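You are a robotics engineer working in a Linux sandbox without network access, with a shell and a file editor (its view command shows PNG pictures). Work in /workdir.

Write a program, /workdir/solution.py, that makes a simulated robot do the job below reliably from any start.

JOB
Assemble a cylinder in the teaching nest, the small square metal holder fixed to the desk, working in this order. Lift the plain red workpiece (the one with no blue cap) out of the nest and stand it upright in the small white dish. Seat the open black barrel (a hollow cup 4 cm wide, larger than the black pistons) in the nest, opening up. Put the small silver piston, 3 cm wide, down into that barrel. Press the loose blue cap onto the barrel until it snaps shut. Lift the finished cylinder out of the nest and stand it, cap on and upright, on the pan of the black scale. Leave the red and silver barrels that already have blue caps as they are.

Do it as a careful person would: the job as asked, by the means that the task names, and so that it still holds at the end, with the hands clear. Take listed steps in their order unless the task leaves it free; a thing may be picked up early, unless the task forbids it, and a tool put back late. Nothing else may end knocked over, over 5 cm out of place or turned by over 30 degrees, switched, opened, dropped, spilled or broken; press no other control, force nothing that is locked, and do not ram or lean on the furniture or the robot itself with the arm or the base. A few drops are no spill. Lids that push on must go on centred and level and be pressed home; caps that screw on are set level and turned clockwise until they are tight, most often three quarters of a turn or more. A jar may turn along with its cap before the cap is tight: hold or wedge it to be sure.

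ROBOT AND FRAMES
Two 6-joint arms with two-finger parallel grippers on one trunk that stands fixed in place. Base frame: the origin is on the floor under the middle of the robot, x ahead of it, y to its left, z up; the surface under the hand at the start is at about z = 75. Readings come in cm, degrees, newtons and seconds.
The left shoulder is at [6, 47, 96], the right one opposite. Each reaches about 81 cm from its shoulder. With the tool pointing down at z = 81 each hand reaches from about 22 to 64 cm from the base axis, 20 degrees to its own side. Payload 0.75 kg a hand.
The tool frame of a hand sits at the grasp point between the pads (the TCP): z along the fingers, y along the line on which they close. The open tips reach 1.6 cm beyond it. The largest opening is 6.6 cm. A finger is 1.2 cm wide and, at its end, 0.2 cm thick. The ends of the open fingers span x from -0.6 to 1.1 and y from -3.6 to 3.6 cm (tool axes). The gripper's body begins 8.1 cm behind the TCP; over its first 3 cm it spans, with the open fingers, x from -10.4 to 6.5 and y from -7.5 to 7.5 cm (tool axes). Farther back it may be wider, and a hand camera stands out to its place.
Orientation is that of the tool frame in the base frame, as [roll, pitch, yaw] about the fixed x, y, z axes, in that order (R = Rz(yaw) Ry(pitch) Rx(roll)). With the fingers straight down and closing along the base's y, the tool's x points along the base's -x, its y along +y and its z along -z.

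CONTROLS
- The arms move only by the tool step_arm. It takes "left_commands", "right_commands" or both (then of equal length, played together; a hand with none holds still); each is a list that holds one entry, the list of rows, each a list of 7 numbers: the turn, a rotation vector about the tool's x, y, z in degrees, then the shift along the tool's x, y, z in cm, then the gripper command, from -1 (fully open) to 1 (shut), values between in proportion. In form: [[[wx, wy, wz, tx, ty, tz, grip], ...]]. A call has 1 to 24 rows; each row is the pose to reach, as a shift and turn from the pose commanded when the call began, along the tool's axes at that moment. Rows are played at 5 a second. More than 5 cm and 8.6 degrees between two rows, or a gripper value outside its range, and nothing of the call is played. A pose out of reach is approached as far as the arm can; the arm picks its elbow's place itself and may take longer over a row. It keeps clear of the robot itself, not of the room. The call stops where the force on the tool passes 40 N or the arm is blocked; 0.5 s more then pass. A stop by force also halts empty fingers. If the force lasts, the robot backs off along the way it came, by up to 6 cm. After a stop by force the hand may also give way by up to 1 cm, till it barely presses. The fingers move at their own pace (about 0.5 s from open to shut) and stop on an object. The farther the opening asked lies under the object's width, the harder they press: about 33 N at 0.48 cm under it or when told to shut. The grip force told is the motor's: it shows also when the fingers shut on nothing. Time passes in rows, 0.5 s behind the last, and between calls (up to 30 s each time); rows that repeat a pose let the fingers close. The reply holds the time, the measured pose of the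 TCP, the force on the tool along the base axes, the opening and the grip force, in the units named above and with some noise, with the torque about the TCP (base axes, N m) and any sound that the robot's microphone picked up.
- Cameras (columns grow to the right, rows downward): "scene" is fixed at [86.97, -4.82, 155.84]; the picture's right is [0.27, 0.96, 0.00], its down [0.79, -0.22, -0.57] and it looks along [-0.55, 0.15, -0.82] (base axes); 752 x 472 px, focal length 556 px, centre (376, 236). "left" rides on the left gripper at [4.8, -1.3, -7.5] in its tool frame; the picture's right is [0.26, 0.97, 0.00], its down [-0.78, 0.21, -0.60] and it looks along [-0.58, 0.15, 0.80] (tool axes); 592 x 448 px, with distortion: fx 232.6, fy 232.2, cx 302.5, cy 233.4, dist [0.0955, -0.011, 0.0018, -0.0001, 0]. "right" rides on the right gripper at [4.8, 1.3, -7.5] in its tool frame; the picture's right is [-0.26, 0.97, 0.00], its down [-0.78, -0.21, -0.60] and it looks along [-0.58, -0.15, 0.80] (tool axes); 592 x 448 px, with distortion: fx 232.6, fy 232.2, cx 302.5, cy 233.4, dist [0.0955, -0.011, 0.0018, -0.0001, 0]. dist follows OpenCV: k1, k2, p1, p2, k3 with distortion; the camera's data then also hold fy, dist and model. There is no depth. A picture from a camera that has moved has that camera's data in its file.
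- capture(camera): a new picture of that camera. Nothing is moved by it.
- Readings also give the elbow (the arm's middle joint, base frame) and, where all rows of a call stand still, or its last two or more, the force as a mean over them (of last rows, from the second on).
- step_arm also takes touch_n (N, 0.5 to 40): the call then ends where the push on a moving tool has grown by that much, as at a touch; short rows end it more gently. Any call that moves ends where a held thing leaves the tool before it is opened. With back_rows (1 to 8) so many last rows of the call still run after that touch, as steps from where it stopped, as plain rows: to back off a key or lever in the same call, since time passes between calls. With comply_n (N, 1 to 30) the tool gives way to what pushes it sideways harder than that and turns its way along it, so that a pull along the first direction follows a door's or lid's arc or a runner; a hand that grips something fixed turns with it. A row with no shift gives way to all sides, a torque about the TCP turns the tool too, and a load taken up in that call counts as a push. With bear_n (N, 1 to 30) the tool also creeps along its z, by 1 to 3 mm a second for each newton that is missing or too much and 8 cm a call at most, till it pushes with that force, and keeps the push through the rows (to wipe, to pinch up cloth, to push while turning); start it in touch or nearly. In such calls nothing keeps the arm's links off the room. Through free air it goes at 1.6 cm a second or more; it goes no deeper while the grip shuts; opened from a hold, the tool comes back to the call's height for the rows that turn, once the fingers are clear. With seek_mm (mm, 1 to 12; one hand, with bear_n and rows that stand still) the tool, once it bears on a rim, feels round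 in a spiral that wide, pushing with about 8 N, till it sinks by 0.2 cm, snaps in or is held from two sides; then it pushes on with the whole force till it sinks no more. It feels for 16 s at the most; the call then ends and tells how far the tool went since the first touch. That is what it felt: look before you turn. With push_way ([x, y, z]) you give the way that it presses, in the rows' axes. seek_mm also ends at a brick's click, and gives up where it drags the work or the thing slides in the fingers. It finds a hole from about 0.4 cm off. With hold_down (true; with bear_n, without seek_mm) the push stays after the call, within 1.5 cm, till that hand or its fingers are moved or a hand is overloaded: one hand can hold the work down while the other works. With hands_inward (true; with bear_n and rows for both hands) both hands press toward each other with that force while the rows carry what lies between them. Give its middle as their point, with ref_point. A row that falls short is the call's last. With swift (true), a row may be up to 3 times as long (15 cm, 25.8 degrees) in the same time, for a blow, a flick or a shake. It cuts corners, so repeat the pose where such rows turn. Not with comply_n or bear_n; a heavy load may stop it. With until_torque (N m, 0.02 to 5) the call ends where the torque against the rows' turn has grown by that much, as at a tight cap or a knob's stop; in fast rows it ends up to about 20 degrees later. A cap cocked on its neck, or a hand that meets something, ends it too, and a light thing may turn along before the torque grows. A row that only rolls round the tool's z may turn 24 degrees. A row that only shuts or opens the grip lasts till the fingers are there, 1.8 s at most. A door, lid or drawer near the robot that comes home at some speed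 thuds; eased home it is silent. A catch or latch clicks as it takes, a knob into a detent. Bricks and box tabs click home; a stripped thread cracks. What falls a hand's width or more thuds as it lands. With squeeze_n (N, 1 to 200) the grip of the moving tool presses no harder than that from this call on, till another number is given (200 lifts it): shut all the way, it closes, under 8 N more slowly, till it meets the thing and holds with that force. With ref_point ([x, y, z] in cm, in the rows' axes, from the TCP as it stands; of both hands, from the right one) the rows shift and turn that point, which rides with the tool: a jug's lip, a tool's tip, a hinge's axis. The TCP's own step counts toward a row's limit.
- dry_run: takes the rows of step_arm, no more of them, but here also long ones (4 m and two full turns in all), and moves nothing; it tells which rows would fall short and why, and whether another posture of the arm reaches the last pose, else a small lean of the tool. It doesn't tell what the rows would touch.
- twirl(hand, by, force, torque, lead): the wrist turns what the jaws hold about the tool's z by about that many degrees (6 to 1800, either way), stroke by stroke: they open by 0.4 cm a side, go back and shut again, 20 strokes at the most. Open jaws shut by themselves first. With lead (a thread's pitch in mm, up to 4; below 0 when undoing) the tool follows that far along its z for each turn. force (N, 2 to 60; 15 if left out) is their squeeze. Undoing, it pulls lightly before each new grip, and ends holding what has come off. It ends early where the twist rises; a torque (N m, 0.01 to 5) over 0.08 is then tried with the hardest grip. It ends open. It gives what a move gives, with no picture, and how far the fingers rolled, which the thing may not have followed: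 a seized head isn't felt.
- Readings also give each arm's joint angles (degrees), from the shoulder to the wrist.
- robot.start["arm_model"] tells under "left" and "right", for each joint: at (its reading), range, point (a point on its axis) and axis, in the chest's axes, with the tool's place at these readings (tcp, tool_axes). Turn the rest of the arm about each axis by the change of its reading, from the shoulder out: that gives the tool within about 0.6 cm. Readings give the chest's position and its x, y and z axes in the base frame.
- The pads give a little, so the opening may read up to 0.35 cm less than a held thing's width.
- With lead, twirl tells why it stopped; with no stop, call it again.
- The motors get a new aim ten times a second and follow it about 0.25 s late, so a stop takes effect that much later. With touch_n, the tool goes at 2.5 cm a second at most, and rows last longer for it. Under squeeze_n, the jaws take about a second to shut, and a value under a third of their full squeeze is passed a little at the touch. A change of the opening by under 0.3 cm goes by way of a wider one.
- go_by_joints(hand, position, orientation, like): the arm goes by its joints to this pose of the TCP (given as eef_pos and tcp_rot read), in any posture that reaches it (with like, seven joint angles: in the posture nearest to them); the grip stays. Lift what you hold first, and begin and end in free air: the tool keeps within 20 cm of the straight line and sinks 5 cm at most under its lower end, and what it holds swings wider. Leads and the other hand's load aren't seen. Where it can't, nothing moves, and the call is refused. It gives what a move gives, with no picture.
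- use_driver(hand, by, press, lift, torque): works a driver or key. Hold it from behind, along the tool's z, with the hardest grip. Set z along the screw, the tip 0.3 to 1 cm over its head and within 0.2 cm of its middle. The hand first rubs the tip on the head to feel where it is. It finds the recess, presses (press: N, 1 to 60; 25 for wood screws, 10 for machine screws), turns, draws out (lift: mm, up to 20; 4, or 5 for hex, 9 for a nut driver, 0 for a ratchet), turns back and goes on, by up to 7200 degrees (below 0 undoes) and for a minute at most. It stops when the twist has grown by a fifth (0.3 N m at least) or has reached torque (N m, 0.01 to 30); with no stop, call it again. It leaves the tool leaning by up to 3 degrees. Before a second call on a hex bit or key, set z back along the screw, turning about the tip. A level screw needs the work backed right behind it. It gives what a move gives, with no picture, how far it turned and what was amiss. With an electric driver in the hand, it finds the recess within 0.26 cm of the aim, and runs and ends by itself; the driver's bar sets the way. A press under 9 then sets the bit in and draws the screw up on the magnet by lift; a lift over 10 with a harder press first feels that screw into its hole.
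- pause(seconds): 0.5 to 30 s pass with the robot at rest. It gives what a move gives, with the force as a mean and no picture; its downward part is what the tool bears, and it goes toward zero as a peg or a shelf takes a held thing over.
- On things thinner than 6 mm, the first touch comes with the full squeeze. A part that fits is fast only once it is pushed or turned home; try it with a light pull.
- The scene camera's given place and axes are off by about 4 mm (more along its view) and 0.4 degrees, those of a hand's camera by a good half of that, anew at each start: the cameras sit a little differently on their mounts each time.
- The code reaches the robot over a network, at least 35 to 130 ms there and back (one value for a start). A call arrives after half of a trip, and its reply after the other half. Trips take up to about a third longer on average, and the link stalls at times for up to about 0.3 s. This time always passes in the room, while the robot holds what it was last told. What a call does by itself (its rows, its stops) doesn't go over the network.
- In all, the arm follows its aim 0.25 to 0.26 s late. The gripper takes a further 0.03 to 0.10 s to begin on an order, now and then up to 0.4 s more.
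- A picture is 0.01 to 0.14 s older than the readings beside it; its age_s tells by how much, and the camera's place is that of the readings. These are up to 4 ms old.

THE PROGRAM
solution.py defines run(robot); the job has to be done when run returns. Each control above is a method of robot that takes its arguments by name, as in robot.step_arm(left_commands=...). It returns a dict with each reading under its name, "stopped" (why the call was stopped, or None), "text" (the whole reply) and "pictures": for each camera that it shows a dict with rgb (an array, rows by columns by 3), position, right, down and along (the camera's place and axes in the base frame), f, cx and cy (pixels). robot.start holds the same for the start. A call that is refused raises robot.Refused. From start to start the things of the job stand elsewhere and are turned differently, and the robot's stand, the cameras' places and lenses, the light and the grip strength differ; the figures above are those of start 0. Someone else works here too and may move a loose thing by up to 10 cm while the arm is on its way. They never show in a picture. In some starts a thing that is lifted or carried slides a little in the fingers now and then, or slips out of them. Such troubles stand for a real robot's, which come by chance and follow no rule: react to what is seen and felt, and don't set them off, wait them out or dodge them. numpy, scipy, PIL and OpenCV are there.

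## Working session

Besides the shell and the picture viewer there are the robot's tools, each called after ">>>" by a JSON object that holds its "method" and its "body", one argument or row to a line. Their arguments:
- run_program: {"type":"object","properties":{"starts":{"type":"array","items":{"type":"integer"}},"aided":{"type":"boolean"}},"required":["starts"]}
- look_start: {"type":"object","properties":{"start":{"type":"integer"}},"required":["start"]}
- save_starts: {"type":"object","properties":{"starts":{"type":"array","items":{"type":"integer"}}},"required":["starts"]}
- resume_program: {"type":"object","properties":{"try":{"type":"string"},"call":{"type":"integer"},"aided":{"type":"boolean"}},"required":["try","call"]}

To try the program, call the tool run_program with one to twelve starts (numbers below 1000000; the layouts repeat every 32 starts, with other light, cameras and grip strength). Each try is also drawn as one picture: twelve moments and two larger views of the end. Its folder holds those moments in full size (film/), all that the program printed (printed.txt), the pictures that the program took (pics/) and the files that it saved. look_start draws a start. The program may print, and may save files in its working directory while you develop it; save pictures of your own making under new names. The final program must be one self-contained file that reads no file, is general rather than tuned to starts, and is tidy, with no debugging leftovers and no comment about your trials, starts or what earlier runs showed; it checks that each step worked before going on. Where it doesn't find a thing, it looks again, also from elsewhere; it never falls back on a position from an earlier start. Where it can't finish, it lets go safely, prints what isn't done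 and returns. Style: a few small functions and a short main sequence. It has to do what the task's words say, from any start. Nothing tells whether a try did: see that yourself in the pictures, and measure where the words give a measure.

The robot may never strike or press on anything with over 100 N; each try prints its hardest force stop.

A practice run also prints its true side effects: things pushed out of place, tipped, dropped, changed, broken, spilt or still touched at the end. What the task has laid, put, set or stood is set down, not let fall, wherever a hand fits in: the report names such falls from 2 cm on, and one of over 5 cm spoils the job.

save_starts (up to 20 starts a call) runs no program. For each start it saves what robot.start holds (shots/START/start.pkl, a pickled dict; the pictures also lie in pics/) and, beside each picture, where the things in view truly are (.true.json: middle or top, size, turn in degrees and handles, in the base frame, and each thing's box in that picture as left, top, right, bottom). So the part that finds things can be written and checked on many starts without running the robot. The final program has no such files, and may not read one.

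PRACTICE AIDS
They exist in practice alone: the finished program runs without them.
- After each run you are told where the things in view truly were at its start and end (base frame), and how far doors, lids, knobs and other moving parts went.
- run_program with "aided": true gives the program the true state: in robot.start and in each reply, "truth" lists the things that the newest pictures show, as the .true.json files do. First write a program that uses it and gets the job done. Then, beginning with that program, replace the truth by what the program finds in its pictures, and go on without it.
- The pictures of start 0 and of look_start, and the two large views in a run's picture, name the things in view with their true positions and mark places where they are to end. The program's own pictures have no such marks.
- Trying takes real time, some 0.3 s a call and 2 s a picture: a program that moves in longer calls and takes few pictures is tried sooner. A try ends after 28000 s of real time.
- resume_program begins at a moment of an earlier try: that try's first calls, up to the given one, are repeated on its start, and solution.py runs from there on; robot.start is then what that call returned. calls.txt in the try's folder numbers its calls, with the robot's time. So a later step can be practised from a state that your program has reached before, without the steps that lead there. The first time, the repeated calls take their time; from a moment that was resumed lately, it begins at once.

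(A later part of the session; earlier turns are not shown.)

```bash
cd /workdir && sleep 2; sed -n 1,420p solution.py
```

```text
"""Assemble a cylinder in the teaching nest and stand it on the scale.

Things are found in the scene picture and then measured from close by with the camera of the
hand that works on them, so that the errors of the arm's readings cancel. Units: cm, degrees.
"""
import re
from contextlib import suppress
from dataclasses import dataclass, field, replace
from functools import cached_property
from itertools import chain

import cv2
import numpy as np
from scipy.spatial import cKDTree
from scipy.spatial.transform import Rotation

UP = np.array([0.0, 0.0, 1.0])
DESK = 75.0
PLATFORM = 18.0, 83.3                    # the robot's own: its front edge and its top
MIDDLE = np.array([48, -2, DESK])        # of the space in which things are looked for
NOTHING = np.zeros((0, 3))
TRIES = 10                               # at each step of the job
OPEN = 6.6                               # widest gap of the fingers
PINCH = np.array([0.3, 0.0, 1.1])        # middle of the fingertips' pads, tool frame
SIGHT = np.array([1.1, 0.0, 6.6])        # where the hand's camera sees a thing well, tool frame
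BODY = np.array([[x, y, -8.1] for x in (-10.4, 6.5) for y in (-7.5, 7.5)])      # the gripper's corners


class Trouble(Exception):
    """A step did not work."""


class Missing(Trouble):
    """A thing is not where it seemed to be."""

    def __init__(self, thing, pose):
        super().__init__(f"the {thing.name} is not at {pose.p.round(1)}")
        self.thing, self.pose = thing, pose


# ---------------------------------------------------------------- geometry

def first(items):
    return items[0]


def unit(v):
    return v / np.linalg.norm(v, axis=-1, keepdims=True)


def turn(rotvec):
    return Rotation.from_rotvec(rotvec, degrees=True).as_matrix()


def rotvec(R):
    return Rotation.from_matrix(R).as_rotvec(degrees=True)


def swing(a, b):
    """The smallest turn that takes direction a to direction b."""
    return Rotation.align_vectors([b], [a])[0].as_matrix()


def angle(a, b):
    return np.degrees(np.arccos(np.clip(unit(a) @ unit(b), -1, 1)))


def grid(*axes):
    return np.stack(np.meshgrid(*axes, indexing="ij"), -1)


@dataclass
class Pose:
    p: np.ndarray
    R: np.ndarray = field(default_factory=lambda: np.eye(3))

    def __matmul__(self, other):
        if isinstance(other, Pose):
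            return Pose(self @ other.p, self.R @ other.R)
        return np.asarray(other) @ self.R.T + self.p

    def __add__(self, shift):
        return Pose(self.p + shift, self.R)

    @property
    def inv(self):
        return Pose(-self.p @ self.R, self.R.T)

    @property
    def axis(self):
        return self.R[:, 2]


def leaning(heading, lean):
    """Tool axes with the fingers closing level and leaning from straight down toward heading."""
    return turn([0, 0, heading]) @ turn([0, 180 - lean, 0])


def in_fingers(points, gap, margin):
    """Which points (tool frame) lie in the two wedge-shaped fingers."""
    x, y, back = points[..., 0], np.abs(points[..., 1]) - gap / 2, 1.6 - points[..., 2]
    return ((back > -margin) & (back < 6.5) & (y > -margin) & (y < 0.28 + 0.45 * back + margin)
            & (x > -0.16 - 0.33 * back - margin) & (x < 0.8 + 0.25 * back + margin))


# ---------------------------------------------------------------- arms

class Arm:
    """One arm, moved by its joints so that the friction of each can be made up for."""

    JOINTS = [0, 1, 3, 4, 5, 6]
    NIMBLE = np.array([0.05, 1, 0.05, 1, 1, 0])                 # the joints' shares in small corrections
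    STIFFNESS = np.array([0.75, 4.6, 4.0, 0.18, 1.3, 0.18])     # N m for each degree that a joint gives
    tip = PINCH                                                 # the point of the tool that is steered
    cruise = 87.5                                               # the least height at which it travels

    def __init__(self, robot, name, sounds):
        self.robot, self.name, self.sounds = robot, name, sounds
        start, model = robot.start, robot.start["arm_model"][name]
        chest = Pose(np.array(start["chest position"]), np.array(start["chest axes"]).T)
        self.zero = np.array(model["at"])[self.JOINTS]
        self.limits = np.array(model["range"])[self.JOINTS].T
        self.points = chest @ np.array(model["point"])[self.JOINTS]
        self.axes = unit(np.array(model["axis"])[self.JOINTS] @ chest.R.T)
        self.home = Pose(chest @ model["tcp"], turn(rotvec(chest.R @ np.array(model["tool_axes"]).T)))
        self.shoulder = self.points[1]
        self.skew = Pose(np.zeros(3))       # the tool as it truly stands, in the axes of its reading
        self.opening, self.squeeze, self.command, self.aim, self.knocks = OPEN, 200, None, None, 0
        self.read(start)

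    def forward(self, q, point=np.zeros(3)):
        """The tool's pose at joint angles q, and the Jacobian of a point of the tool."""
        link, points, axes = Pose(np.zeros(3)), [], []
        for origin, axis, R in zip(self.points, self.axes, turn(self.axes * (q - self.zero)[:, None])):
            points.append(link @ origin)
            axes.append(link.R @ axis)
            link = link @ Pose(origin - R @ origin, R)
        tool = link @ self.home @ self.skew
        return tool, np.c_[np.radians(np.cross(axes, tool @ point - points)), axes].T

    def inverse(self, pose, q):
        """Joint angles near q that reach the pose."""
        q = np.array(q, float)
        for _ in range(60):
            at, jacobian = self.forward(q)
            miss = np.r_[pose.p - at.p, rotvec(pose.R @ at.R.T)]
            if np.abs(miss).max() < 1e-3:
                return q
            step = np.linalg.solve(jacobian.T @ jacobian + 1e-5 * np.eye(6), jacobian.T @ miss)
            q += step * min(1, 20 / np.abs(step).max())
        raise Trouble(f"the {self.name} arm does not reach {pose.p.round(1)}")

    def posture(self, pose):
        """The joint angles for a pose, with the wrist bent the way it is at the start."""
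        q = self.inverse(pose, self.zero)
        if q[4] < 0:
            q = q * [1, 1, 1, 1, -1, 1] + [0, 0, 0, 180, 0, 180]
        return self.inverse(pose, (q + 180) % 360 - 180)

    @property
    def rates(self):
        """How far the tip moves for one degree of each joint."""
        return self.forward(self.q, self.tip)[1][:3]

    def lead(self, q, way=0):
        """Degrees by which the commands must lead the joints to turn them forward (1) or back (-1)."""
        load = 0.023 * np.linalg.norm((self.forward(q)[0].p - self.shoulder)[:2])
        sag, friction = np.array([[0, -0.15 - load, -0.4, 0, -0.15, 0], [0.17, load - 0.15, 0.35, 0.24, 0.3, 0.24]])
        return sag + way * friction

    def hear(self, reply):
        self.sounds += re.findall("snap|pop", str(reply.get("heard")))
        return reply

    def read(self, reply):
        self.gap = reply[f"{self.name}_finger_gap"]
        self.hear(reply)
        R = Rotation.from_euler("xyz", reply[f"{self.name}_tcp_rot"], degrees=True).as_matrix()
        self.pose = Pose(np.array(reply[f"{self.name}_eef_pos"]), R) @ self.skew
        self.q = self.inverse(self.pose, np.array(reply[f"{self.name}_joint angles"])[self.JOINTS])

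    def anchor(self):
        """Command the arm to stay where it is, so that the commanded pose is known."""
        self.command = self.forward(self.q + self.lead(self.q))[0] @ self.skew.inv
        with suppress(self.robot.Refused):
            self.read(self.robot.go_by_joints(
                hand=self.name, position=self.command.p.tolist(), like=np.insert(self.q, 2, 0).tolist(),
                orientation=Rotation.from_matrix(self.command.R).as_euler("xyz", degrees=True).tolist()))

    def play(self, path):
        """Command the joint angles of path, one a row."""
        poses, self.aim = [self.forward(q)[0] @ self.skew.inv for q in path], path[-1]
        while poses:
            if self.command is None:
                self.anchor()
            poses = [step for a, b in zip([self.command, *poses], poses) for step in between(a, b, 4.5, 8.0)]
            steps = [self.command.inv @ pose for pose in poses[:24]]
            rows = [[*rotvec(s.R).tolist(), *s.p.tolist(), 1 - 2 * self.opening / OPEN] for s in steps]
            reply = self.robot.step_arm(squeeze_n=self.squeeze, **{f"{self.name}_commands": [rows]})
            self.read(reply)
            self.command, poses = poses[:24][-1], poses[24:]
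            if reply["stopped"]:
                self.command, self.knocks = None, self.knocks + ("force" in reply["stopped"])
                raise Trouble(f"the {self.name} arm was stopped: {reply['stopped']}")
            if "out of reach" in reply["text"]:
                if np.linalg.norm(self.command.p - self.pose.p) > 2.5:
                    raise Trouble(f"the {self.name} arm does not get to {self.command.p.round(1)}")
                self.command = None

    def move(self, *poses, pace=2.0):
        """Go through the poses on straight lines, at pace cm a row, and ease to a stop."""
        path, last = [self.q], self.pose
        for pose in poses:
            for step in between(last, pose, pace, 6.0):
                q = self.inverse(step, path[-1])
                strides = np.abs(q - path[-1]) / np.repeat([2 * pace, 8], 3)
                path += list(np.linspace(path[-1], q, 2 + int(strides.max()))[1:])
            last = pose
        ways = np.tanh(np.diff(path, axis=0) / 0.03)
        rows = [q + self.lead(q, way) for q, way in zip(path, [ways[0], *ways])]
        self.play([*rows[:-1], *(rows[-1] - share * (path[-1] - path[-2]) for share in (0.45, 0.13, 0, 0))])

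    def creep(self, step):
        """Turn the joints a little. Each first takes up its slack, and keeps what push it has that way."""
        way = np.sign(step) * (np.abs(step) > 0.03)
        rest = self.q + self.lead(self.q)
        slack = self.q + self.lead(self.q, 1) - rest
        taut = rest + way * np.clip(way * (self.aim - rest), 0.85 * slack, slack + 0.7)
        shares = np.linspace(0, np.pi, 4 + int(np.linalg.norm(self.rates @ step) / 0.4))
        self.play([*(taut + step * (1 - np.cos(share)) / 2 for share in shares), taut + step])

    def nudge(self, shift):
        """Creep so that the tip moves by about that much."""
        self.creep(self.NIMBLE * (np.linalg.pinv(self.rates * self.NIMBLE) @ shift))

    def steer(self, point, within):
        """Creep till the tip is that near the point."""
        for _ in range(7):
            miss = point - self.pose @ self.tip
            if np.linalg.norm(miss) < within:
                return
            self.nudge(miss)
        if np.linalg.norm(point - self.pose @ self.tip) > 0.8:
            raise Trouble(f"something is in the {self.name} hand's way")

    def settle(self, pose, within):
        self.move(pose, pace=1.0)
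        self.steer(pose @ self.tip, within)

    def travel(self, pose):
        """Rise above the things on the desk, swing over by the joints, and come down to the pose."""
        def high(p):
            return p + UP * max(0, self.cruise - p.p[2], PLATFORM[1] + 1 - (p @ BODY)[:, 2].min())

        begin, end = self.inverse(high(self.pose), self.q), self.posture(high(pose))
        path = np.linspace(begin, end, 2 + int(np.abs(end - begin).max() / 5))
        self.move(*[high(self.forward(q)[0]) for q in path], pose, pace=2.5)

    def grip(self, opening):
        """Let the arm rest, then move the fingers."""
        for self.opening, rows in ((self.opening, 1), (opening, 6)):
            self.play([self.q + self.lead(self.q)] * rows)

    @property
    def slant(self):
        """The way along which the tip sinks, as the shift for 1 cm of height."""
        return self.rates[:, 1] / self.rates[2, 1]

    def sink(self, level):
        """Lower the tip by the shoulder alone, down to the level or till it bears. Returns its height."""
        for _ in range(12):
            drop = (self.pose @ self.tip)[2] - level
            if drop < 0.1 or self.aim[1] - self.q[1] > 0.2:
                break
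            self.creep(np.eye(6)[1] * min(drop, 0.6) / -self.rates[2, 1])
        return (self.pose @ self.tip)[2]

    def press(self, force):
        """Push down with about that force at the tip, which rests on something firm."""
        give = force / 100 * np.degrees(-self.rates[2]) / self.STIFFNESS
        self.play([self.q + self.lead(self.q, np.eye(6)[1]) + share * give for share in (0.4, 0.8, 1, 1, 1)])


def between(a, b, length, degrees):
    """Poses on the way from a to b, at most that far apart; the last is b."""
    spin = rotvec(b.R @ a.R.T)
    count = int(max(np.linalg.norm(b.p - a.p) / length, np.linalg.norm(spin) / degrees)) + 1
    return [Pose(a.p + (b.p - a.p) * k / count, turn(spin * k / count) @ a.R) for k in range(1, count + 1)]


# ---------------------------------------------------------------- pictures

def camera_pose(picture):
    return Pose(np.array(picture["position"], float),
                turn(rotvec(np.column_stack([picture[k] for k in ("right", "down", "along")]))))


def sample(image, pixels):
    """The image's values at an array of pixel positions."""
    flat = np.clip(pixels, -1e4, 1e4).astype(np.float32).reshape(-1, pixels.shape[-2], 2)
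    values = cv2.remap(image, flat, None, cv2.INTER_CUBIC, borderMode=cv2.BORDER_REPLICATE)
    return values.reshape(pixels.shape[:-1] + image.shape[2:])


class View:
    """A picture with its camera's model and with what stands in the way."""

    def __init__(self, picture, pose=None, tool=None, gap=OPEN):
        self.picture, self.pose, self.tool, self.gap = picture, pose or camera_pose(picture), tool, gap
        rgb = picture["rgb"].astype(np.float32)
        grey = rgb.min(2)
        low, high = np.percentile(grey, [85, 97])
        self.rgb = rgb / rgb[(grey >= low) & (grey <= high)].mean(0)      # the desk is white
        self.light = self.rgb ** 2.2
        self.grain = 0.004 + np.median(np.linalg.norm(np.diff(cv2.blur(self.rgb, (1, 3)), axis=1), axis=2))
        self.free = np.pad(np.ones(np.array(grey.shape) - 6, np.float32), 3)

    def project(self, points):
        c, q = self.picture, self.pose.inv @ points
        x, y = np.moveaxis(np.clip(q[..., :2] / np.maximum(q[..., 2:], 0.01), -2, 2), -1, 0)
        k1, k2, p1, p2, k3 = c.get("dist", np.zeros(5))
        r2 = x * x + y * y
        gain = 1 + r2 * (k1 + r2 * (k2 + r2 * k3))
        return np.stack([(x * gain + 2 * p1 * x * y + p2 * (r2 + 2 * x * x)) * c["f"] + c["cx"],
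                         (y * gain + p1 * (r2 + 2 * y * y) + 2 * p2 * x * y) * c.get("fy", c["f"]) + c["cy"]], -1)

    def cover(self, part, pose):
        """Leave out the piece of the picture that this part fills."""
        rings = [circle(radius + 0.15, z)[:, :3] for radius, *ends in part.bodies for z in ends]
        cv2.fillConvexPoly(self.free, cv2.convexHull(self.project(pose @ np.vstack(rings)).astype(np.int32)), 0)
        return self

    def shows(self, points):
        """Which points lie in the free part of the picture and not behind the fingers."""
        shown = sample(self.free, self.project(points)) > 0.5
        if self.tool is not None:
            eye = self.tool.inv @ self.pose.p
            rays = self.tool.inv @ points - eye
            for z in np.arange(-4.5, 1.65, 0.2):
                reach = (z - eye[2]) / np.maximum(rays[..., 2:], 0.01)
                shown &= ~(in_fingers(eye + reach * rays, self.gap, 0.1) & (reach[..., 0] < 0.97))
        return shown

    def edges(self, points, tangents, contrast, reach):
        """For each point of an outline, the nearby edge: its pixel, its normal and how clear it is."""
        pixels = self.project(points)
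        along = unit(self.project(points + 0.01 * tangents) - pixels + 1e-9)
        normals = along[:, ::-1] * [1, -1]
        offsets = np.arange(-reach - 1.75, reach + 1.8, 0.25)
        line = pixels[:, None] + offsets[:, None] * normals[:, None]
        offsets = offsets[3:-3]

        def steps(image):
            profile = sum(sample(image, line + side * along[:, None]) for side in (-1, 0, 1)) / 3
            step = profile[:, 6:] - profile[:, :-6]
            return np.where(contrast == 0, np.linalg.norm(step, axis=2), np.maximum(0, contrast * step.sum(2) / 1.7))

        # Only in linear light does an edge lie at the same place whatever is behind it.
        top = steps(self.light)
        left, right = np.roll(top, 2, 1), np.roll(top, -2, 1)
        places = offsets + (right - left) / np.maximum(4 * (2 * top - left - right), 1e-9)
        peak = (np.abs(places - offsets) < 0.2) & (top > left) & (np.abs(offsets) <= reach)
        strength = peak * steps(self.rgb) / self.grain
        best = np.arange(len(points)), np.argmax(strength * (1 - 0.6 * (offsets / reach) ** 2), 1)
        shift = np.clip(places[best], -reach, reach)
        return pixels + shift[:, None] * normals, normals, np.clip((strength[best] - 1.5) / 4, 0, 1)


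def align(view, outline, pose, spans, steps, colour="any"):
    """Shift the pose, by up to spans, to where its outline lies best on the picture's edges."""
    marks = outline(pose.inv @ view.pose.p)
    marks = marks[view.shows(pose @ marks[:, :3])]
    if len(marks) < 20:
        return pose
    local, tangents, contrast = np.split(marks[::1 + len(marks) // 150], [3, 6], axis=1)
    along = unit(view.project(pose @ (local + 0.01 * tangents)) - view.project(pose @ local))
    fine, coarse = (cv2.GaussianBlur(np.log(view.rgb.mean(2) + 0.1), (0, 0), blur) for blur in (1.5, 4.5))
    slopes = np.dstack(np.gradient(fine - coarse)[::-1])
    slopes *= view.free[..., None] / np.hypot(np.linalg.norm(slopes, axis=2, keepdims=True), 0.013)
    shifts = grid(*[np.arange(-span, span + 0.01, step) for span, step in zip(spans, steps)]).reshape(-1, 1, 3)
    slopes = sample(slopes, view.project(pose @ local + shifts))
    across, askew = (slopes * along[:, ::-1] * [1, -1]).sum(2), (slopes * along).sum(2)
    scores = across * np.where(contrast.T == 0, across, contrast.T * np.abs(across)) - askew ** 2
    match = sample(cv2.blur(colour_map(view.rgb, colour), (21, 21)), view.project(pose.p + shifts))
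    return pose + shifts[np.argmax(scores.mean(1).clip(0) * match[:, 0]), 0]


def fit(view, outline, pose, shift=3.0, tilt=6.0, reaches=(5, 3.5, 2.5, 1.5, 1.5)):
    """Fit outline(eye) to the picture's edges, starting from pose, which is good to about shift
    and tilt. Returns the pose and the share of the outline that lies on an edge."""
    guess, doubt = pose, np.r_[np.broadcast_to(shift, 3), np.broadcast_to(tilt, 3)]
    for reach in reaches:
        marks = outline(pose.inv @ view.pose.p)
        shown = view.shows(pose @ marks[:, :3])
        if shown.mean() < 0.25:
            return pose, 0.0
        local, tangents, contrast = np.split(marks[shown], [3, 6], axis=1)
        found, normals, trust = view.edges(pose @ local, tangents @ pose.R.T, contrast, reach)

        def misses(p):
            return ((view.project(p @ local) - found) * normals).sum(1)

        def nudged(d):
            return Pose(pose.p + d[:3], turn(d[3:]) @ pose.R)

        slope = np.array([(misses(nudged(d)) - misses(pose)) / 0.01 for d in 0.01 * np.eye(6)]).T
        for _ in range(4):
            miss = misses(pose)
            weight = trust / (1 + (miss / (0.25 * reach)) ** 2) / (0.6 * reach) ** 2
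            drift = np.r_[pose.p - guess.p, rotvec(pose.R @ guess.R.T)]
            pose = nudged(-np.linalg.solve(slope.T @ (slope * weight[:, None]) + np.diag(doubt ** -2.0),
                                           slope.T @ (weight * miss) + drift / doubt ** 2))
    return pose, np.mean(np.sqrt(trust) / (1 + (misses(pose) / 0.6) ** 4))


# An outline has a row for each of its points: place, tangent, and +1 or -1 where it is
# known that the picture is lighter or darker on its left.

def lines(*corners, spacing=0.15, contrast=0):
    """The outline that runs straight from corner to corner."""
```

```bash
cd /workdir && sed -n 420,840p solution.py
```

```text
    """The outline that runs straight from corner to corner."""
    rows = []
    for a, b in zip(np.array(corners[:-1], float), np.array(corners[1:], float)):
        count = max(2, round(np.linalg.norm(b - a) / spacing))
        rows += [[*(a + (b - a) * k / (count + 1)), *unit(b - a), contrast] for k in range(1, count + 1)]
    return np.array(rows)


def circle(radius, z, angles=np.radians(np.arange(0, 360, 3)), contrast=0):
    """The outline of a level circle at these angles (radians)."""
    cos, sin, one = np.cos(angles), np.sin(angles), np.ones_like(angles)
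    return np.c_[radius * cos, radius * sin, z * one, -sin, cos, 0 * one, contrast * one]


def rectangle(x, y, z, corner, **options):
    """The straight sides of a level rectangle with these half widths and round corners."""
    sides = [[corner - x, -y, z], [x - corner, -y, z]], [[x, corner - y, z], [x, y - corner, z]]
    return np.vstack([lines(*np.array(side) * [flip, flip, 1], **options) for side in sides for flip in (1, -1)])


# ---------------------------------------------------------------- things

@dataclass(eq=False)
class Thing:
    """Something on the desk. Its pose is that of the middle of its underside, with z upward."""
    name: str
    colour: str = "any"
    face: np.ndarray = None     # the level outline by which it is spotted
    ground: str = "any"         # the colour around it
    yaws: tuple = (0,)          # the turns in which it is looked for
    seat: tuple = (0, 0, 0)     # where it bears what is put on it
    room: float = 2.0           # how far from the seat that may stand
    clarity: float = 0.62       # the least share of its outline that a close look must find
    leeway: float = 12.0        # how far its tilt may differ from the one expected

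    def outline(self, eye):
        """The edges that show from the point eye."""
        return self.face[self.face[:, 6] != 0]

    def locate(self, view, expected, reach):
        """Its pose in a close view, and the share of its outline that is found there."""
        starts = [Pose(rise * UP, turn([0, 0, yaw])) for rise in np.arange(-0.9, 1, 0.45) for yaw in (-3, 0, 3)]
        guesses = [align(view, self.outline, expected @ start, (2.4, 2.4, 0.15), [0.15] * 3) for start in starts]
        return max((fit(view, self.outline, guess, 0.5, (2, 2, 4)) for guess in guesses), key=lambda f: f[1])


@dataclass(eq=False)
class Part(Thing):
    """A round part."""
    clarity: float = 0.45
    bodies: tuple = ()          # its stacked cylinders: radius, from, to
    rims: tuple = ()            # its circular edges: radius, height, arc (0 far, 180 near), contrast
    width: float = 4.0          # where it is gripped
    pinch: float = 2.0          # height at which it is gripped
    squeeze: float = 200.0      # the most force of that grip, N
    tilt: float = 0.0           # how far it leans forward as it is put in place

    def outline(self, eye):
        far, distance, pieces = np.arctan2(-eye[1], -eye[0]), np.hypot(eye[0], eye[1]), []
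        for radius, z, begin, end, contrast in self.rims:
            arc = np.radians(np.arange(begin + 2, end, 5 / np.sqrt(radius)))
            pieces.append(circle(radius, z, far + np.r_[arc, -arc], contrast))
        for radius, low, high in self.bodies:
            for side in (-1, 1) if high - low > 0.5 and distance > 2 * radius else ():
                a = far + side * np.arccos(-radius / distance)
                x, y = radius * np.cos(a), radius * np.sin(a)
                pieces.append(lines([x, y, low + 0.05], [x, y, high - 0.05], spacing=0.12))
        return np.vstack(pieces)

    def locate(self, view, expected, reach):
        places = spot(view, self, expected.p[2] + np.arange(-1, 1.1, 0.4), expected.p, reach, 12)
        fits = [(*fit(view, self.outline, guess), score) for score, pose in places if score > 0.3
                for guess in (pose, align(view, self.outline, pose, (1.2, 1.2, 0.2), (0.12, 0.12, 0.2)))]
        return max(fits, key=lambda f: f[1] * f[2] ** 0.5, default=(expected, 0))[:2]


@dataclass(eq=False)
class Fallen(Part):
    """A part that may lie any way. Its pose is that of the middle of its widest piece."""
    leeway: float = 20.0
    rests: tuple = ()           # the tilts in which it comes to rest on its side
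    endwise: bool = False       # whether it is gripped from end to end rather than across

    @classmethod
    def of(cls, part, colour, rests, *rims):
        radius, low, high = part.bodies[0]
        middle = (low + high) / 2
        return cls(part.name, colour, width=2 * radius, pinch=0.45, squeeze=part.squeeze, rests=rests,
                   bodies=np.array(part.bodies) - [0, middle, middle],
                   rims=[(r, z - middle, 0, 180, contrast) for r, z, contrast in rims])

    @property
    def grips(self):
        """Its models for each kind of grip that it allows."""
        length = np.ptp(self.bodies[:, 1:])
        return [self, replace(self, width=length, pinch=0.9, endwise=True)] if length > 2.2 else [self]

    def outline(self, eye):
        marks = super().outline(eye)
        x, y, z = (marks[:, :3] + np.geomspace(0.15, 3, 12)[:, None, None] * unit(eye - marks[:, :3])).T
        hidden = [(np.hypot(x, y) < r - 0.04) & (z > low + 0.02) & (z < high - 0.02) for r, low, high in self.bodies]
        marks = marks[~np.any(hidden, axis=(0, 2))]
        doubles = cKDTree(unit(marks[:, :3] - eye) * np.linalg.norm(eye)).query_pairs(0.07, output_type="ndarray")
        return np.delete(marks, doubles[:, 1], axis=0)      # edges that show as one count once

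    def weigh(self, view, guess):
        """Fit it from the guess. Returns how much speaks for the result, the pose, and the share found."""
        pose, share = fit(view, self.outline, guess, 1.0, 10.0)
        marks = self.outline(pose.inv @ view.pose.p)[:, :3]
        rgb = sample(view.rgb, view.project(pose @ (marks * [0.7, 0.7, 0.8])))
        maps = [colour_map(rgb, colour) for colour in self.colour.split()]       # from the lower end to the upper
        support = (share - 0.3) * view.shows(pose @ marks).sum() * np.where(marks[:, 2] < 0.8, maps[0], maps[-1]).mean()
        unrest = np.abs(angle(pose.axis, UP) - np.r_[0, self.rests, 180]).min() / 50 + max(0, DESK - pose.p[2])
        return support / (1 + unrest ** 2), pose, share * min(1, np.max(maps, 0).mean() + 0.3)

    def locate(self, view, expected, reach):
        ends, dice = (np.eye(3), turn([180, 0, 0])), np.random.default_rng(0)
        tilted = [turn([0, 0, yaw]) @ turn([tilt, 0, 0]) for tilt in (28, 55, *self.rests, 150)
                  for yaw in np.arange(0, 360, 15 / np.sin(np.radians(tilt)))]
        guesses = [align(view, self.outline, Pose(expected.p, R), (reach, reach, 1), (0.15, 0.15, 1), self.colour)
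                   for R in (expected.R, *ends, *tilted)]
        for _ in range(3):
            _, best, share = max((self.weigh(view, guess) for guess in guesses), key=first)
            guesses = [best] + [Pose(best.p + dice.normal(0, 0.12, 3) + dice.normal() * unit(best.p - view.pose.p),
                                     turn(dice.normal(0, 8, 3)) @ best.R @ end) for end in ends * 10]
        return best, share


class Pan(Thing):
    """A thing so wide that a close view shows little but its colour."""

    def locate(self, view, expected, reach):
        points = expected @ np.vstack([circle(radius, self.seat[2])[:, :3] for radius in (2.5, 4, 5.5)])
        shown = view.shows(points)
        return expected, colour_map(sample(view.rgb, view.project(points)), self.colour) @ shown / (shown.sum() + 1)


@dataclass(eq=False)
class Fixture(Thing):
    """A thing made of boxes, each given by its lowest and highest corner."""
    boxes: tuple = ()

    @cached_property
    def edges(self):
        return np.vstack([lines(corners[a], corners[a | b], spacing=0.2)
                          for corners in (grid(*np.transpose(box)).reshape(8, 3) for box in self.boxes)
                          for a in range(8) for b in (1, 2, 4) if not a & b])

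    def outline(self, eye):
        inner = np.array(self.boxes) + [[0.02], [-0.02]]
        crossings = (inner[:, :, None] - self.edges[:, :3]) / (eye - self.edges[:, :3] + 1e-9)
        return self.edges[~(crossings.max(1).min(2) > crossings.min(1).max(2).clip(0)).any(0)]


WORKPIECE = Part("red workpiece", "red", circle(2.0, 2.5), bodies=[(2.0, 0, 2.5)], rims=[
    (1.94, 2.5, 0, 85, 0), (2.0, 2.4, 115, 180, 0), (2.0, 0.12, 110, 180, 0), (1.255, 2.5, 0, 180, 0)])
BARREL = Part("black barrel", "black", circle(2.0, 2.5), seat=(0, 0, 2.5), bodies=[(2.0, 0, 2.5)], rims=[
    (2.01, 2.49, 0, 180, 0), (1.55, 2.5, 0, 180, 0), (2.0, 0.1, 110, 180, 0)])
PISTON = Part("silver piston", "silver", circle(1.42, 0.57), width=0.8, pinch=1.55, tilt=24,
              bodies=[(1.47, 0, 0.6), (0.4, 0.6, 2.0)], rims=[
    (1.395, 0.56, 18, 75, 0), (1.465, 0.53, 120, 180, 0), (1.48, 0.385, 100, 180, 1),
    (1.48, 0.235, 100, 180, -1), (1.465, 0.055, 110, 180, 0), (0.32, 2.0, 0, 180, 0)])
CAP = Part("loose blue cap", "blue", circle(1.97, 1.1), width=3.95, pinch=1.0, tilt=11,
           bodies=[(2.0, 0.3, 1.1), (1.52, 0, 0.3)], rims=[
    (1.955, 1.1, 0, 180, 0), (0.44, 1.1, 0, 180, 0), (2.0, 0.33, 110, 180, 0)])
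UNDER_CAP = Part("barrel under a cap", bodies=[(2.0, -2.2, 0)], rims=[(2.0, -2.1, 110, 180, 0)])
CYLINDER = Part("finished cylinder", "blue", circle(1.97, 3.3), squeeze=12, bodies=[(2.0, 0, 3.3)], rims=[
    (1.955, 3.3, 0, 180, 0), (0.44, 3.3, 0, 180, 0), (2.0, 2.52, 110, 180, 0), (2.0, 0.1, 110, 180, 0)])
FALLEN = {
    WORKPIECE: Fallen.of(WORKPIECE, "red", [90], (1.98, 0.02, 0), (1.98, 2.48, 0), (1.255, 2.5, 0), (2.0, 1.7, 0)),
    BARREL: Fallen.of(BARREL, "black", [90], (1.99, 0.01, 0), (2.0, 2.49, 0), (1.55, 2.5, 0)),
    PISTON: Fallen.of(PISTON, "silver", [96, 127], (1.44, 0.03, 0), (1.42, 0.57, 0), (1.48, 0.385, 1),
                      (1.48, 0.235, -1), (0.36, 2.0, 0)),
    CAP: Fallen.of(CAP, "blue", [90], (1.97, 1.1, 0), (1.98, 0.3, 0), (1.52, 0, 0), (0.44, 1.1, 0), (0.44, 0, 0)),
    CYLINDER: Fallen.of(CYLINDER, "black blue", [90], (1.99, 0.01, 0), (2.0, 2.5, 0), (1.97, 3.3, 0), (0.44, 3.3, 0))}
DISH = Thing("white dish", "white",
             np.vstack([rectangle(3.25, 3.25, 1.2, 0.6, contrast=-1), rectangle(3.5, 3.5, 1.2, 0.8)]),
             ground="white", yaws=range(0, 90, 6), seat=(0, 0, 0.2))
SCALE = Pan("scale", "black", rectangle(11, 8.5, 1.6, 2.0, spacing=0.4, contrast=-1),
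            ground="white", yaws=range(0, 180, 4), seat=(0, 0, 1.6), room=4.5)
NEST = Fixture("nest", seat=(-0.45, 0, 3.8), room=1.5, clarity=0.4, boxes=[
    [(-3.0, -3.98, 0), (3.0, 3.98, 0.33)], [(-2.67, -3.02, 2.95), (2.67, 3.02, 3.8)],
    [(-2.65, -2.97, 3.8), (2.23, -2.55, 4.78)], [(-2.65, 2.55, 3.8), (2.23, 2.97, 4.78)],
    [(2.23, -3.02, 3.8), (2.67, 3.02, 5.22)]])
HIGH_WALL = NEST.edges[NEST.edges[:, 2] > 5, :3] - NEST.seat        # the fingertips reach below its top


def colour_map(rgb, colour):
    """How much each pixel has that colour, from 0 to 1."""
    r, g, b = np.moveaxis(rgb, -1, 0)
    most, least = rgb.max(-1), rgb.min(-1)
    value = {"red": lambda: ((r - np.maximum(g, b)) / (r + 0.1) - 0.2) / 0.2,
             "blue": lambda: ((b - r) / (b + 0.1) - 0.2) / 0.15,
             "black": lambda: np.minimum((0.5 - most) / 0.2, (0.16 - most + least) / 0.06),
             "silver": lambda: np.minimum((least - 0.25) / 0.15, (0.3 - (most - least) / (most + 0.1)) / 0.12),
             "white": lambda: (least - 0.35) / 0.5,
             "any": lambda: np.ones_like(r)}
    return np.clip(sum(value[word]().clip(0) for word in colour.split()), 0, 1)


def plan_view(view, z, middle, reach, cell):
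    """The picture as seen from above, on the level z: its points, their colours, and which show."""
    steps = np.arange(-reach, reach, cell)
    points = grid(middle[0] + steps, middle[1] + steps, [z])[:, :, 0]
    return points, sample(view.rgb, view.project(points)), view.shows(points).astype(np.float32)


def likeness(rgb, shown, thing, cell):
    """For each yaw and each place in a plan view, how well the thing's face fits in outline and colour."""
    smooth = cv2.GaussianBlur(rgb, (0, 0), 0.8)
    dx, dy = np.gradient(smooth, axis=(0, 1))
    xx, yy, xy = (dx * dx).sum(2), (dy * dy).sum(2), (dx * dy).sum(2)
    size = xx + yy + (0.04 * (0.3 + smooth.mean(2))) ** 2
    colour, ground = colour_map(rgb, thing.colour), colour_map(rgb, thing.ground)
    half = int(np.linalg.norm(thing.face[:, :2], axis=1).max() / cell) + 6

    def mean(image, kernel, weights=1, least=0.3):
        total = cv2.filter2D(image * shown, -1, kernel * weights / kernel.sum(), borderType=cv2.BORDER_CONSTANT)
        return total / cv2.filter2D(shown, -1, kernel / kernel.sum(), borderType=cv2.BORDER_CONSTANT).clip(least)

    for yaw in thing.yaws:
        R = turn([0, 0, yaw])
        cells = np.round((thing.face[:, :3] @ R.T)[:, :2] / cell).astype(np.int32) + half
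        tx, ty, _ = (thing.face[:, 3:6] @ R.T).T
        border, straight, slanted, area = np.zeros((4, 2 * half + 1, 2 * half + 1), np.float32)
        for kernel, values in ((border, 1), (straight, ty * ty - tx * tx), (slanted, -2 * tx * ty)):
            kernel[tuple(cells.T)] = values
        cv2.fillConvexPoly(area, cv2.convexHull(cells[:, ::-1].copy()), 1)
        around = cv2.dilate(area, np.ones((11, 11))) - cv2.dilate(area, np.ones((7, 7)))
        edge = mean((xx - yy) / size, border, straight, 0.6) + mean(2 * xy / size, border, slanted, 0.6)
        yield edge * (1.25 * mean(colour, area)).clip(0, 1) * (1.25 * mean(ground, around)).clip(0, 1)


def spot(view, thing, levels, middle, reach, count):
    """Places within reach of middle where the thing may stand on one of the levels: (score, pose), best first."""
    radius, height = np.linalg.norm(thing.face[:, :2], axis=1).max(), thing.face[0, 2]
    cell, places = max(0.125, radius / 35), []
    for level in levels:
        points, rgb, shown = plan_view(view, level + height, middle, reach + radius, cell)
        scores = np.array(list(likeness(rgb, shown, thing, cell)))
        best = scores.max(0) * (np.linalg.norm(points[..., :2] - middle[:2], axis=-1) < reach)
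        for i, j in np.argwhere((best == cv2.dilate(best, np.ones((15, 15)))) & (best > 0.1)):
            yaw = thing.yaws[np.argmax(scores[:, i, j])]
            places.append((best[i, j], Pose(points[i, j] - height * UP, turn([0, 0, yaw]))))
    return sorted(places, key=lambda place: -place[0])[:count]


def blackness(view, pose):
    """How black the wall of a barrel that stands there is, from 0 to 1."""
    eye = view.pose.p - pose.p
    wall = circle(2.0, 1.2, np.arctan2(eye[1], eye[0]) + np.linspace(-0.8, 0.8, 9))[:, :3]
    return colour_map(sample(view.rgb, view.project(pose @ wall)), "black").mean()


def is_bystander(view, thing, pose):
    """Whether what seems to be the thing, in a close view, is one of the barrels that came with a cap."""
    if pose.p[2] > DESK + 3.5:
        return False
    if thing is CAP:
        return fit(view, UNDER_CAP.outline, pose, 0.05, 1, (2.5, 1.5))[1] > 0.48
    return thing is CYLINDER and blackness(view, pose) < 0.3


def changes(before, after, colour, nest):
    """Places where something of that colour has turned up between two views, the plainest first."""
    (points, old, _), (_, new, shown) = (plan_view(view, DESK + 1.3, MIDDLE, 40, 0.25) for view in (before, after))
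    change = np.maximum(new - cv2.dilate(old, None), cv2.erode(old, None) - new).max(2)
    score = cv2.GaussianBlur((change - 0.04).clip(0, 0.3) * colour_map(new, colour) * shown, (0, 0), 5)
    peaks = (score == cv2.dilate(score, np.ones((17, 17)))) & (score > 0.04) & (points[..., 0] > PLATFORM[0] + 1.5)
    for point in points[peaks][np.argsort(-score[peaks])]:
        ray = after.pose.p - point
        raised = point + 4.7 * ray / ray[2]
        yield from (raised, point) if np.linalg.norm((raised - nest)[:2]) < 3.2 else (point,)


def clearing(view, shoulder):
    """An empty spot on the desk, at an easy distance from the shoulder."""
    points, rgb, shown = plan_view(view, DESK, MIDDLE, 40, 0.5)
    edges = np.abs(cv2.Laplacian(rgb, -1)).max(2) > 0.1
    clutter = cv2.GaussianBlur(np.maximum(edges, 1 - shown), (0, 0), 10)
    awkward = np.abs(np.linalg.norm((points - shoulder)[..., :2], axis=2) - 45) / 4
    outside = (30 - points[..., 0]).clip(0) + 3 * (np.abs(points[..., 1]) - 27).clip(0)
    return points.reshape(-1, 3)[np.argmin(100 * clutter + awkward + outside)]


# ---------------------------------------------------------------- hands

FINGERTIPS = np.vstack([lines(*np.array(corners) * [1, side, 1], spacing=0.1) for side in (1, -1) for corners in (
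    [[-1.08, 3.555, -0.9], [-0.16, 3.3, 1.6], [0.8, 3.3, 1.6]], [[0.8, 3.576, 1.6], [1.19, 4.472, -0.4]])])


def grasp(part, foot, R):
    """The pose of a tool with axes R that grips the part standing on the point foot."""
    return Pose(foot + part.pinch * UP - R @ PINCH, R)


def ahead(R):
    """The level direction in which a tool with axes R looks."""
    return unit(np.cross(R[:, 1], UP))


class Hand(Arm):
    """An arm that picks parts up and sets them down, guided by its own camera."""

    def __init__(self, robot, name, sounds):
        super().__init__(robot, name, sounds)
        picture = robot.start["pictures"][name]
        self.mount = self.eye = self.pose.inv @ camera_pose(picture)        # as given, and as it is
        self.backdrop, self.calibrated = picture["rgb"], 0
        self.part = self.held = self.source = None      # what it holds, how, and where it took it
        self.failures = []                              # tool poses that have led to nothing
        side = np.sign(self.shoulder[1])
        self.stances = [Pose(self.shoulder + 32 * ahead(R) + height * UP, R)
                        for R, height in ((leaning(-24 * side, 0), 2), (leaning(-60 * side, 0), 12))]

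    @property
    def tip(self):
        return self.held.p if self.part else PINCH

    @property
    def cruise(self):
        return 84.5 if type(self.part) is Part else 87.5

    @property
    def holding(self):
        return -0.5 < self.gap - self.part.width < 0.12

    @property
    def snapped(self):
        """Whether the cap has snapped shut and has not popped open since."""
        return self.sounds[-1:] == ["snap"]

    def look(self):
        """A view from the hand's camera; it also renews the tool's pose."""
        picture = self.hear(self.robot.capture(camera=self.name))["pictures"][self.name]
        self.pose = camera_pose(picture) @ self.mount.inv @ self.skew
        self.q = self.inverse(self.pose, self.q)
        if self.gap > OPEN - 0.1 and self.calibrated < 0.9:
            self.calibrate(picture)
        view = View(picture, self.pose @ self.eye, self.pose, self.gap)
        return self.check_held(view) if self.part else view

    def calibrate(self, picture):
        """Find from the open fingertips how far the camera sits off its given place."""
        self.backdrop = np.maximum(self.backdrop, picture["rgb"])
        view = View({**picture, "rgb": self.backdrop}, self.mount)
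        points, tangents = FINGERTIPS[:, :3], FINGERTIPS[:, 3:6]
        along = unit(view.project(points + 0.01 * tangents) - view.project(points))
        outward = 2 * along[:, ::-1] * [1, -1] * np.sign(points[:, 1:2])
        shifts = grid(*[np.arange(-0.8, 0.81, 0.08)] * 3).reshape(-1, 1, 3)
        pixels, light = view.project(points + shifts), np.log(view.rgb.max(2) + 0.1)
        steps = np.clip(sample(light, pixels + outward) - sample(light, pixels - outward), -0.7, 0.7)
        guess = Pose(shifts[np.argmax(np.abs(steps.mean(1))), 0])
        fingers, share = fit(view, lambda eye: FINGERTIPS, guess, 0.5, 0.05, (3, 2, 1.5))
        if share > max(0.6, self.calibrated):
            self.eye, self.calibrated = self.mount + -fingers.p, share

    def level(self, thing, pose):
        """Correct the tool's skew by a part that stands upright. Returns the corrected pose."""
        if type(thing) is not Part:
            return pose
        seen, trust = self.pose.inv @ pose, 0.4 if self.part else 1
        skew = rotvec(self.skew.R @ turn(trust * rotvec(swing(pose.axis, UP)) @ self.pose.R))
        self.skew = Pose(np.zeros(3), turn(skew * min(1, 9 / (np.linalg.norm(skew) + 1e-9))))
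        self.pose = self.forward(self.q)[0]
        return self.pose @ seen

    def measure(self, thing, expected, reach):
        """Find the thing near where it is expected."""
        view = self.look()
        pose, share = thing.locate(view, expected, reach)
        tilt = min(angle(pose.axis, end * expected.axis) for end in (1, -1))
        if share >= thing.clarity and tilt < thing.leeway and not is_bystander(view, thing, pose):
            pose = self.level(thing, pose)
            if abs(pose.p[2] - expected.p[2]) < 1.3:
                return pose
        raise Missing(thing, expected)

    def approach(self, thing, expected, point, R, reach=4.0):
        """Measure the thing from where the point shows beyond the fingertips and what they hold."""
        near, far = ([4.0, 0, 6.8], [3.9, 0, 11]) if self.part else (SIGHT, [0.5, 0, 10.6])
        self.travel(Pose(point - R @ near, R))
        try:
            return self.measure(thing, expected, reach)
        except Missing:
            self.move(Pose(point - R @ far, R))
            return self.measure(thing, expected, 1.5 * reach)

    def examine(self, model, point, R):
        """Look closely for a fallen part near the point: the view, the part's pose, the share of its outline found."""
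        self.travel(Pose(point + 2 * UP - R @ SIGHT, R))
        view = self.look()
        pose, share = model.locate(view, Pose(point + 0.4 * UP), 3.3)
        if share <= 0.5:
            self.failures.append(grasp(model, point + 2 * UP, R))
        return view, pose, share

    def follow(self, thing, last):
        """Measure the thing again after a short move."""
        pose, share = fit(self.look(), thing.outline, last, 0.5, 2.0)
        return self.level(thing, pose) if share > thing.clarity + 0.05 else self.measure(thing, last, 1.5)

    def check_held(self, view):
        """Measure how the part lies in the fingers now, and leave it out of the view."""
        part, last = self.part, self.pose @ self.held
        if not self.holding:
            raise Trouble(f"the {part.name} is not in the fingers")
        pose, share = fit(view, part.outline, last, [0.08, 0.08, 0.5], 3.0)
        if share < 0.65:
            pad = self.pose @ Pose(PINCH)
            guesses = [pad @ Pose(np.zeros(3), turn([0, spin, 0])) @ pad.inv @ last + slide * UP
                       for spin in (0, -12, 12, -24, 24) for slide in np.arange(0, -2.1, -0.4)]
            other, best = max((fit(view, part.outline, guess, 0.5) for guess in guesses), key=lambda f: f[1])
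            if best > share + 0.08:
                pose, share = other, best
        if share < 0.4:
            raise Trouble(f"the {part.name} lies askew in the fingers")
        self.held = self.pose.inv @ pose
        return view.cover(part, pose)

    def carrying(self, point, R, tilt=0):
```

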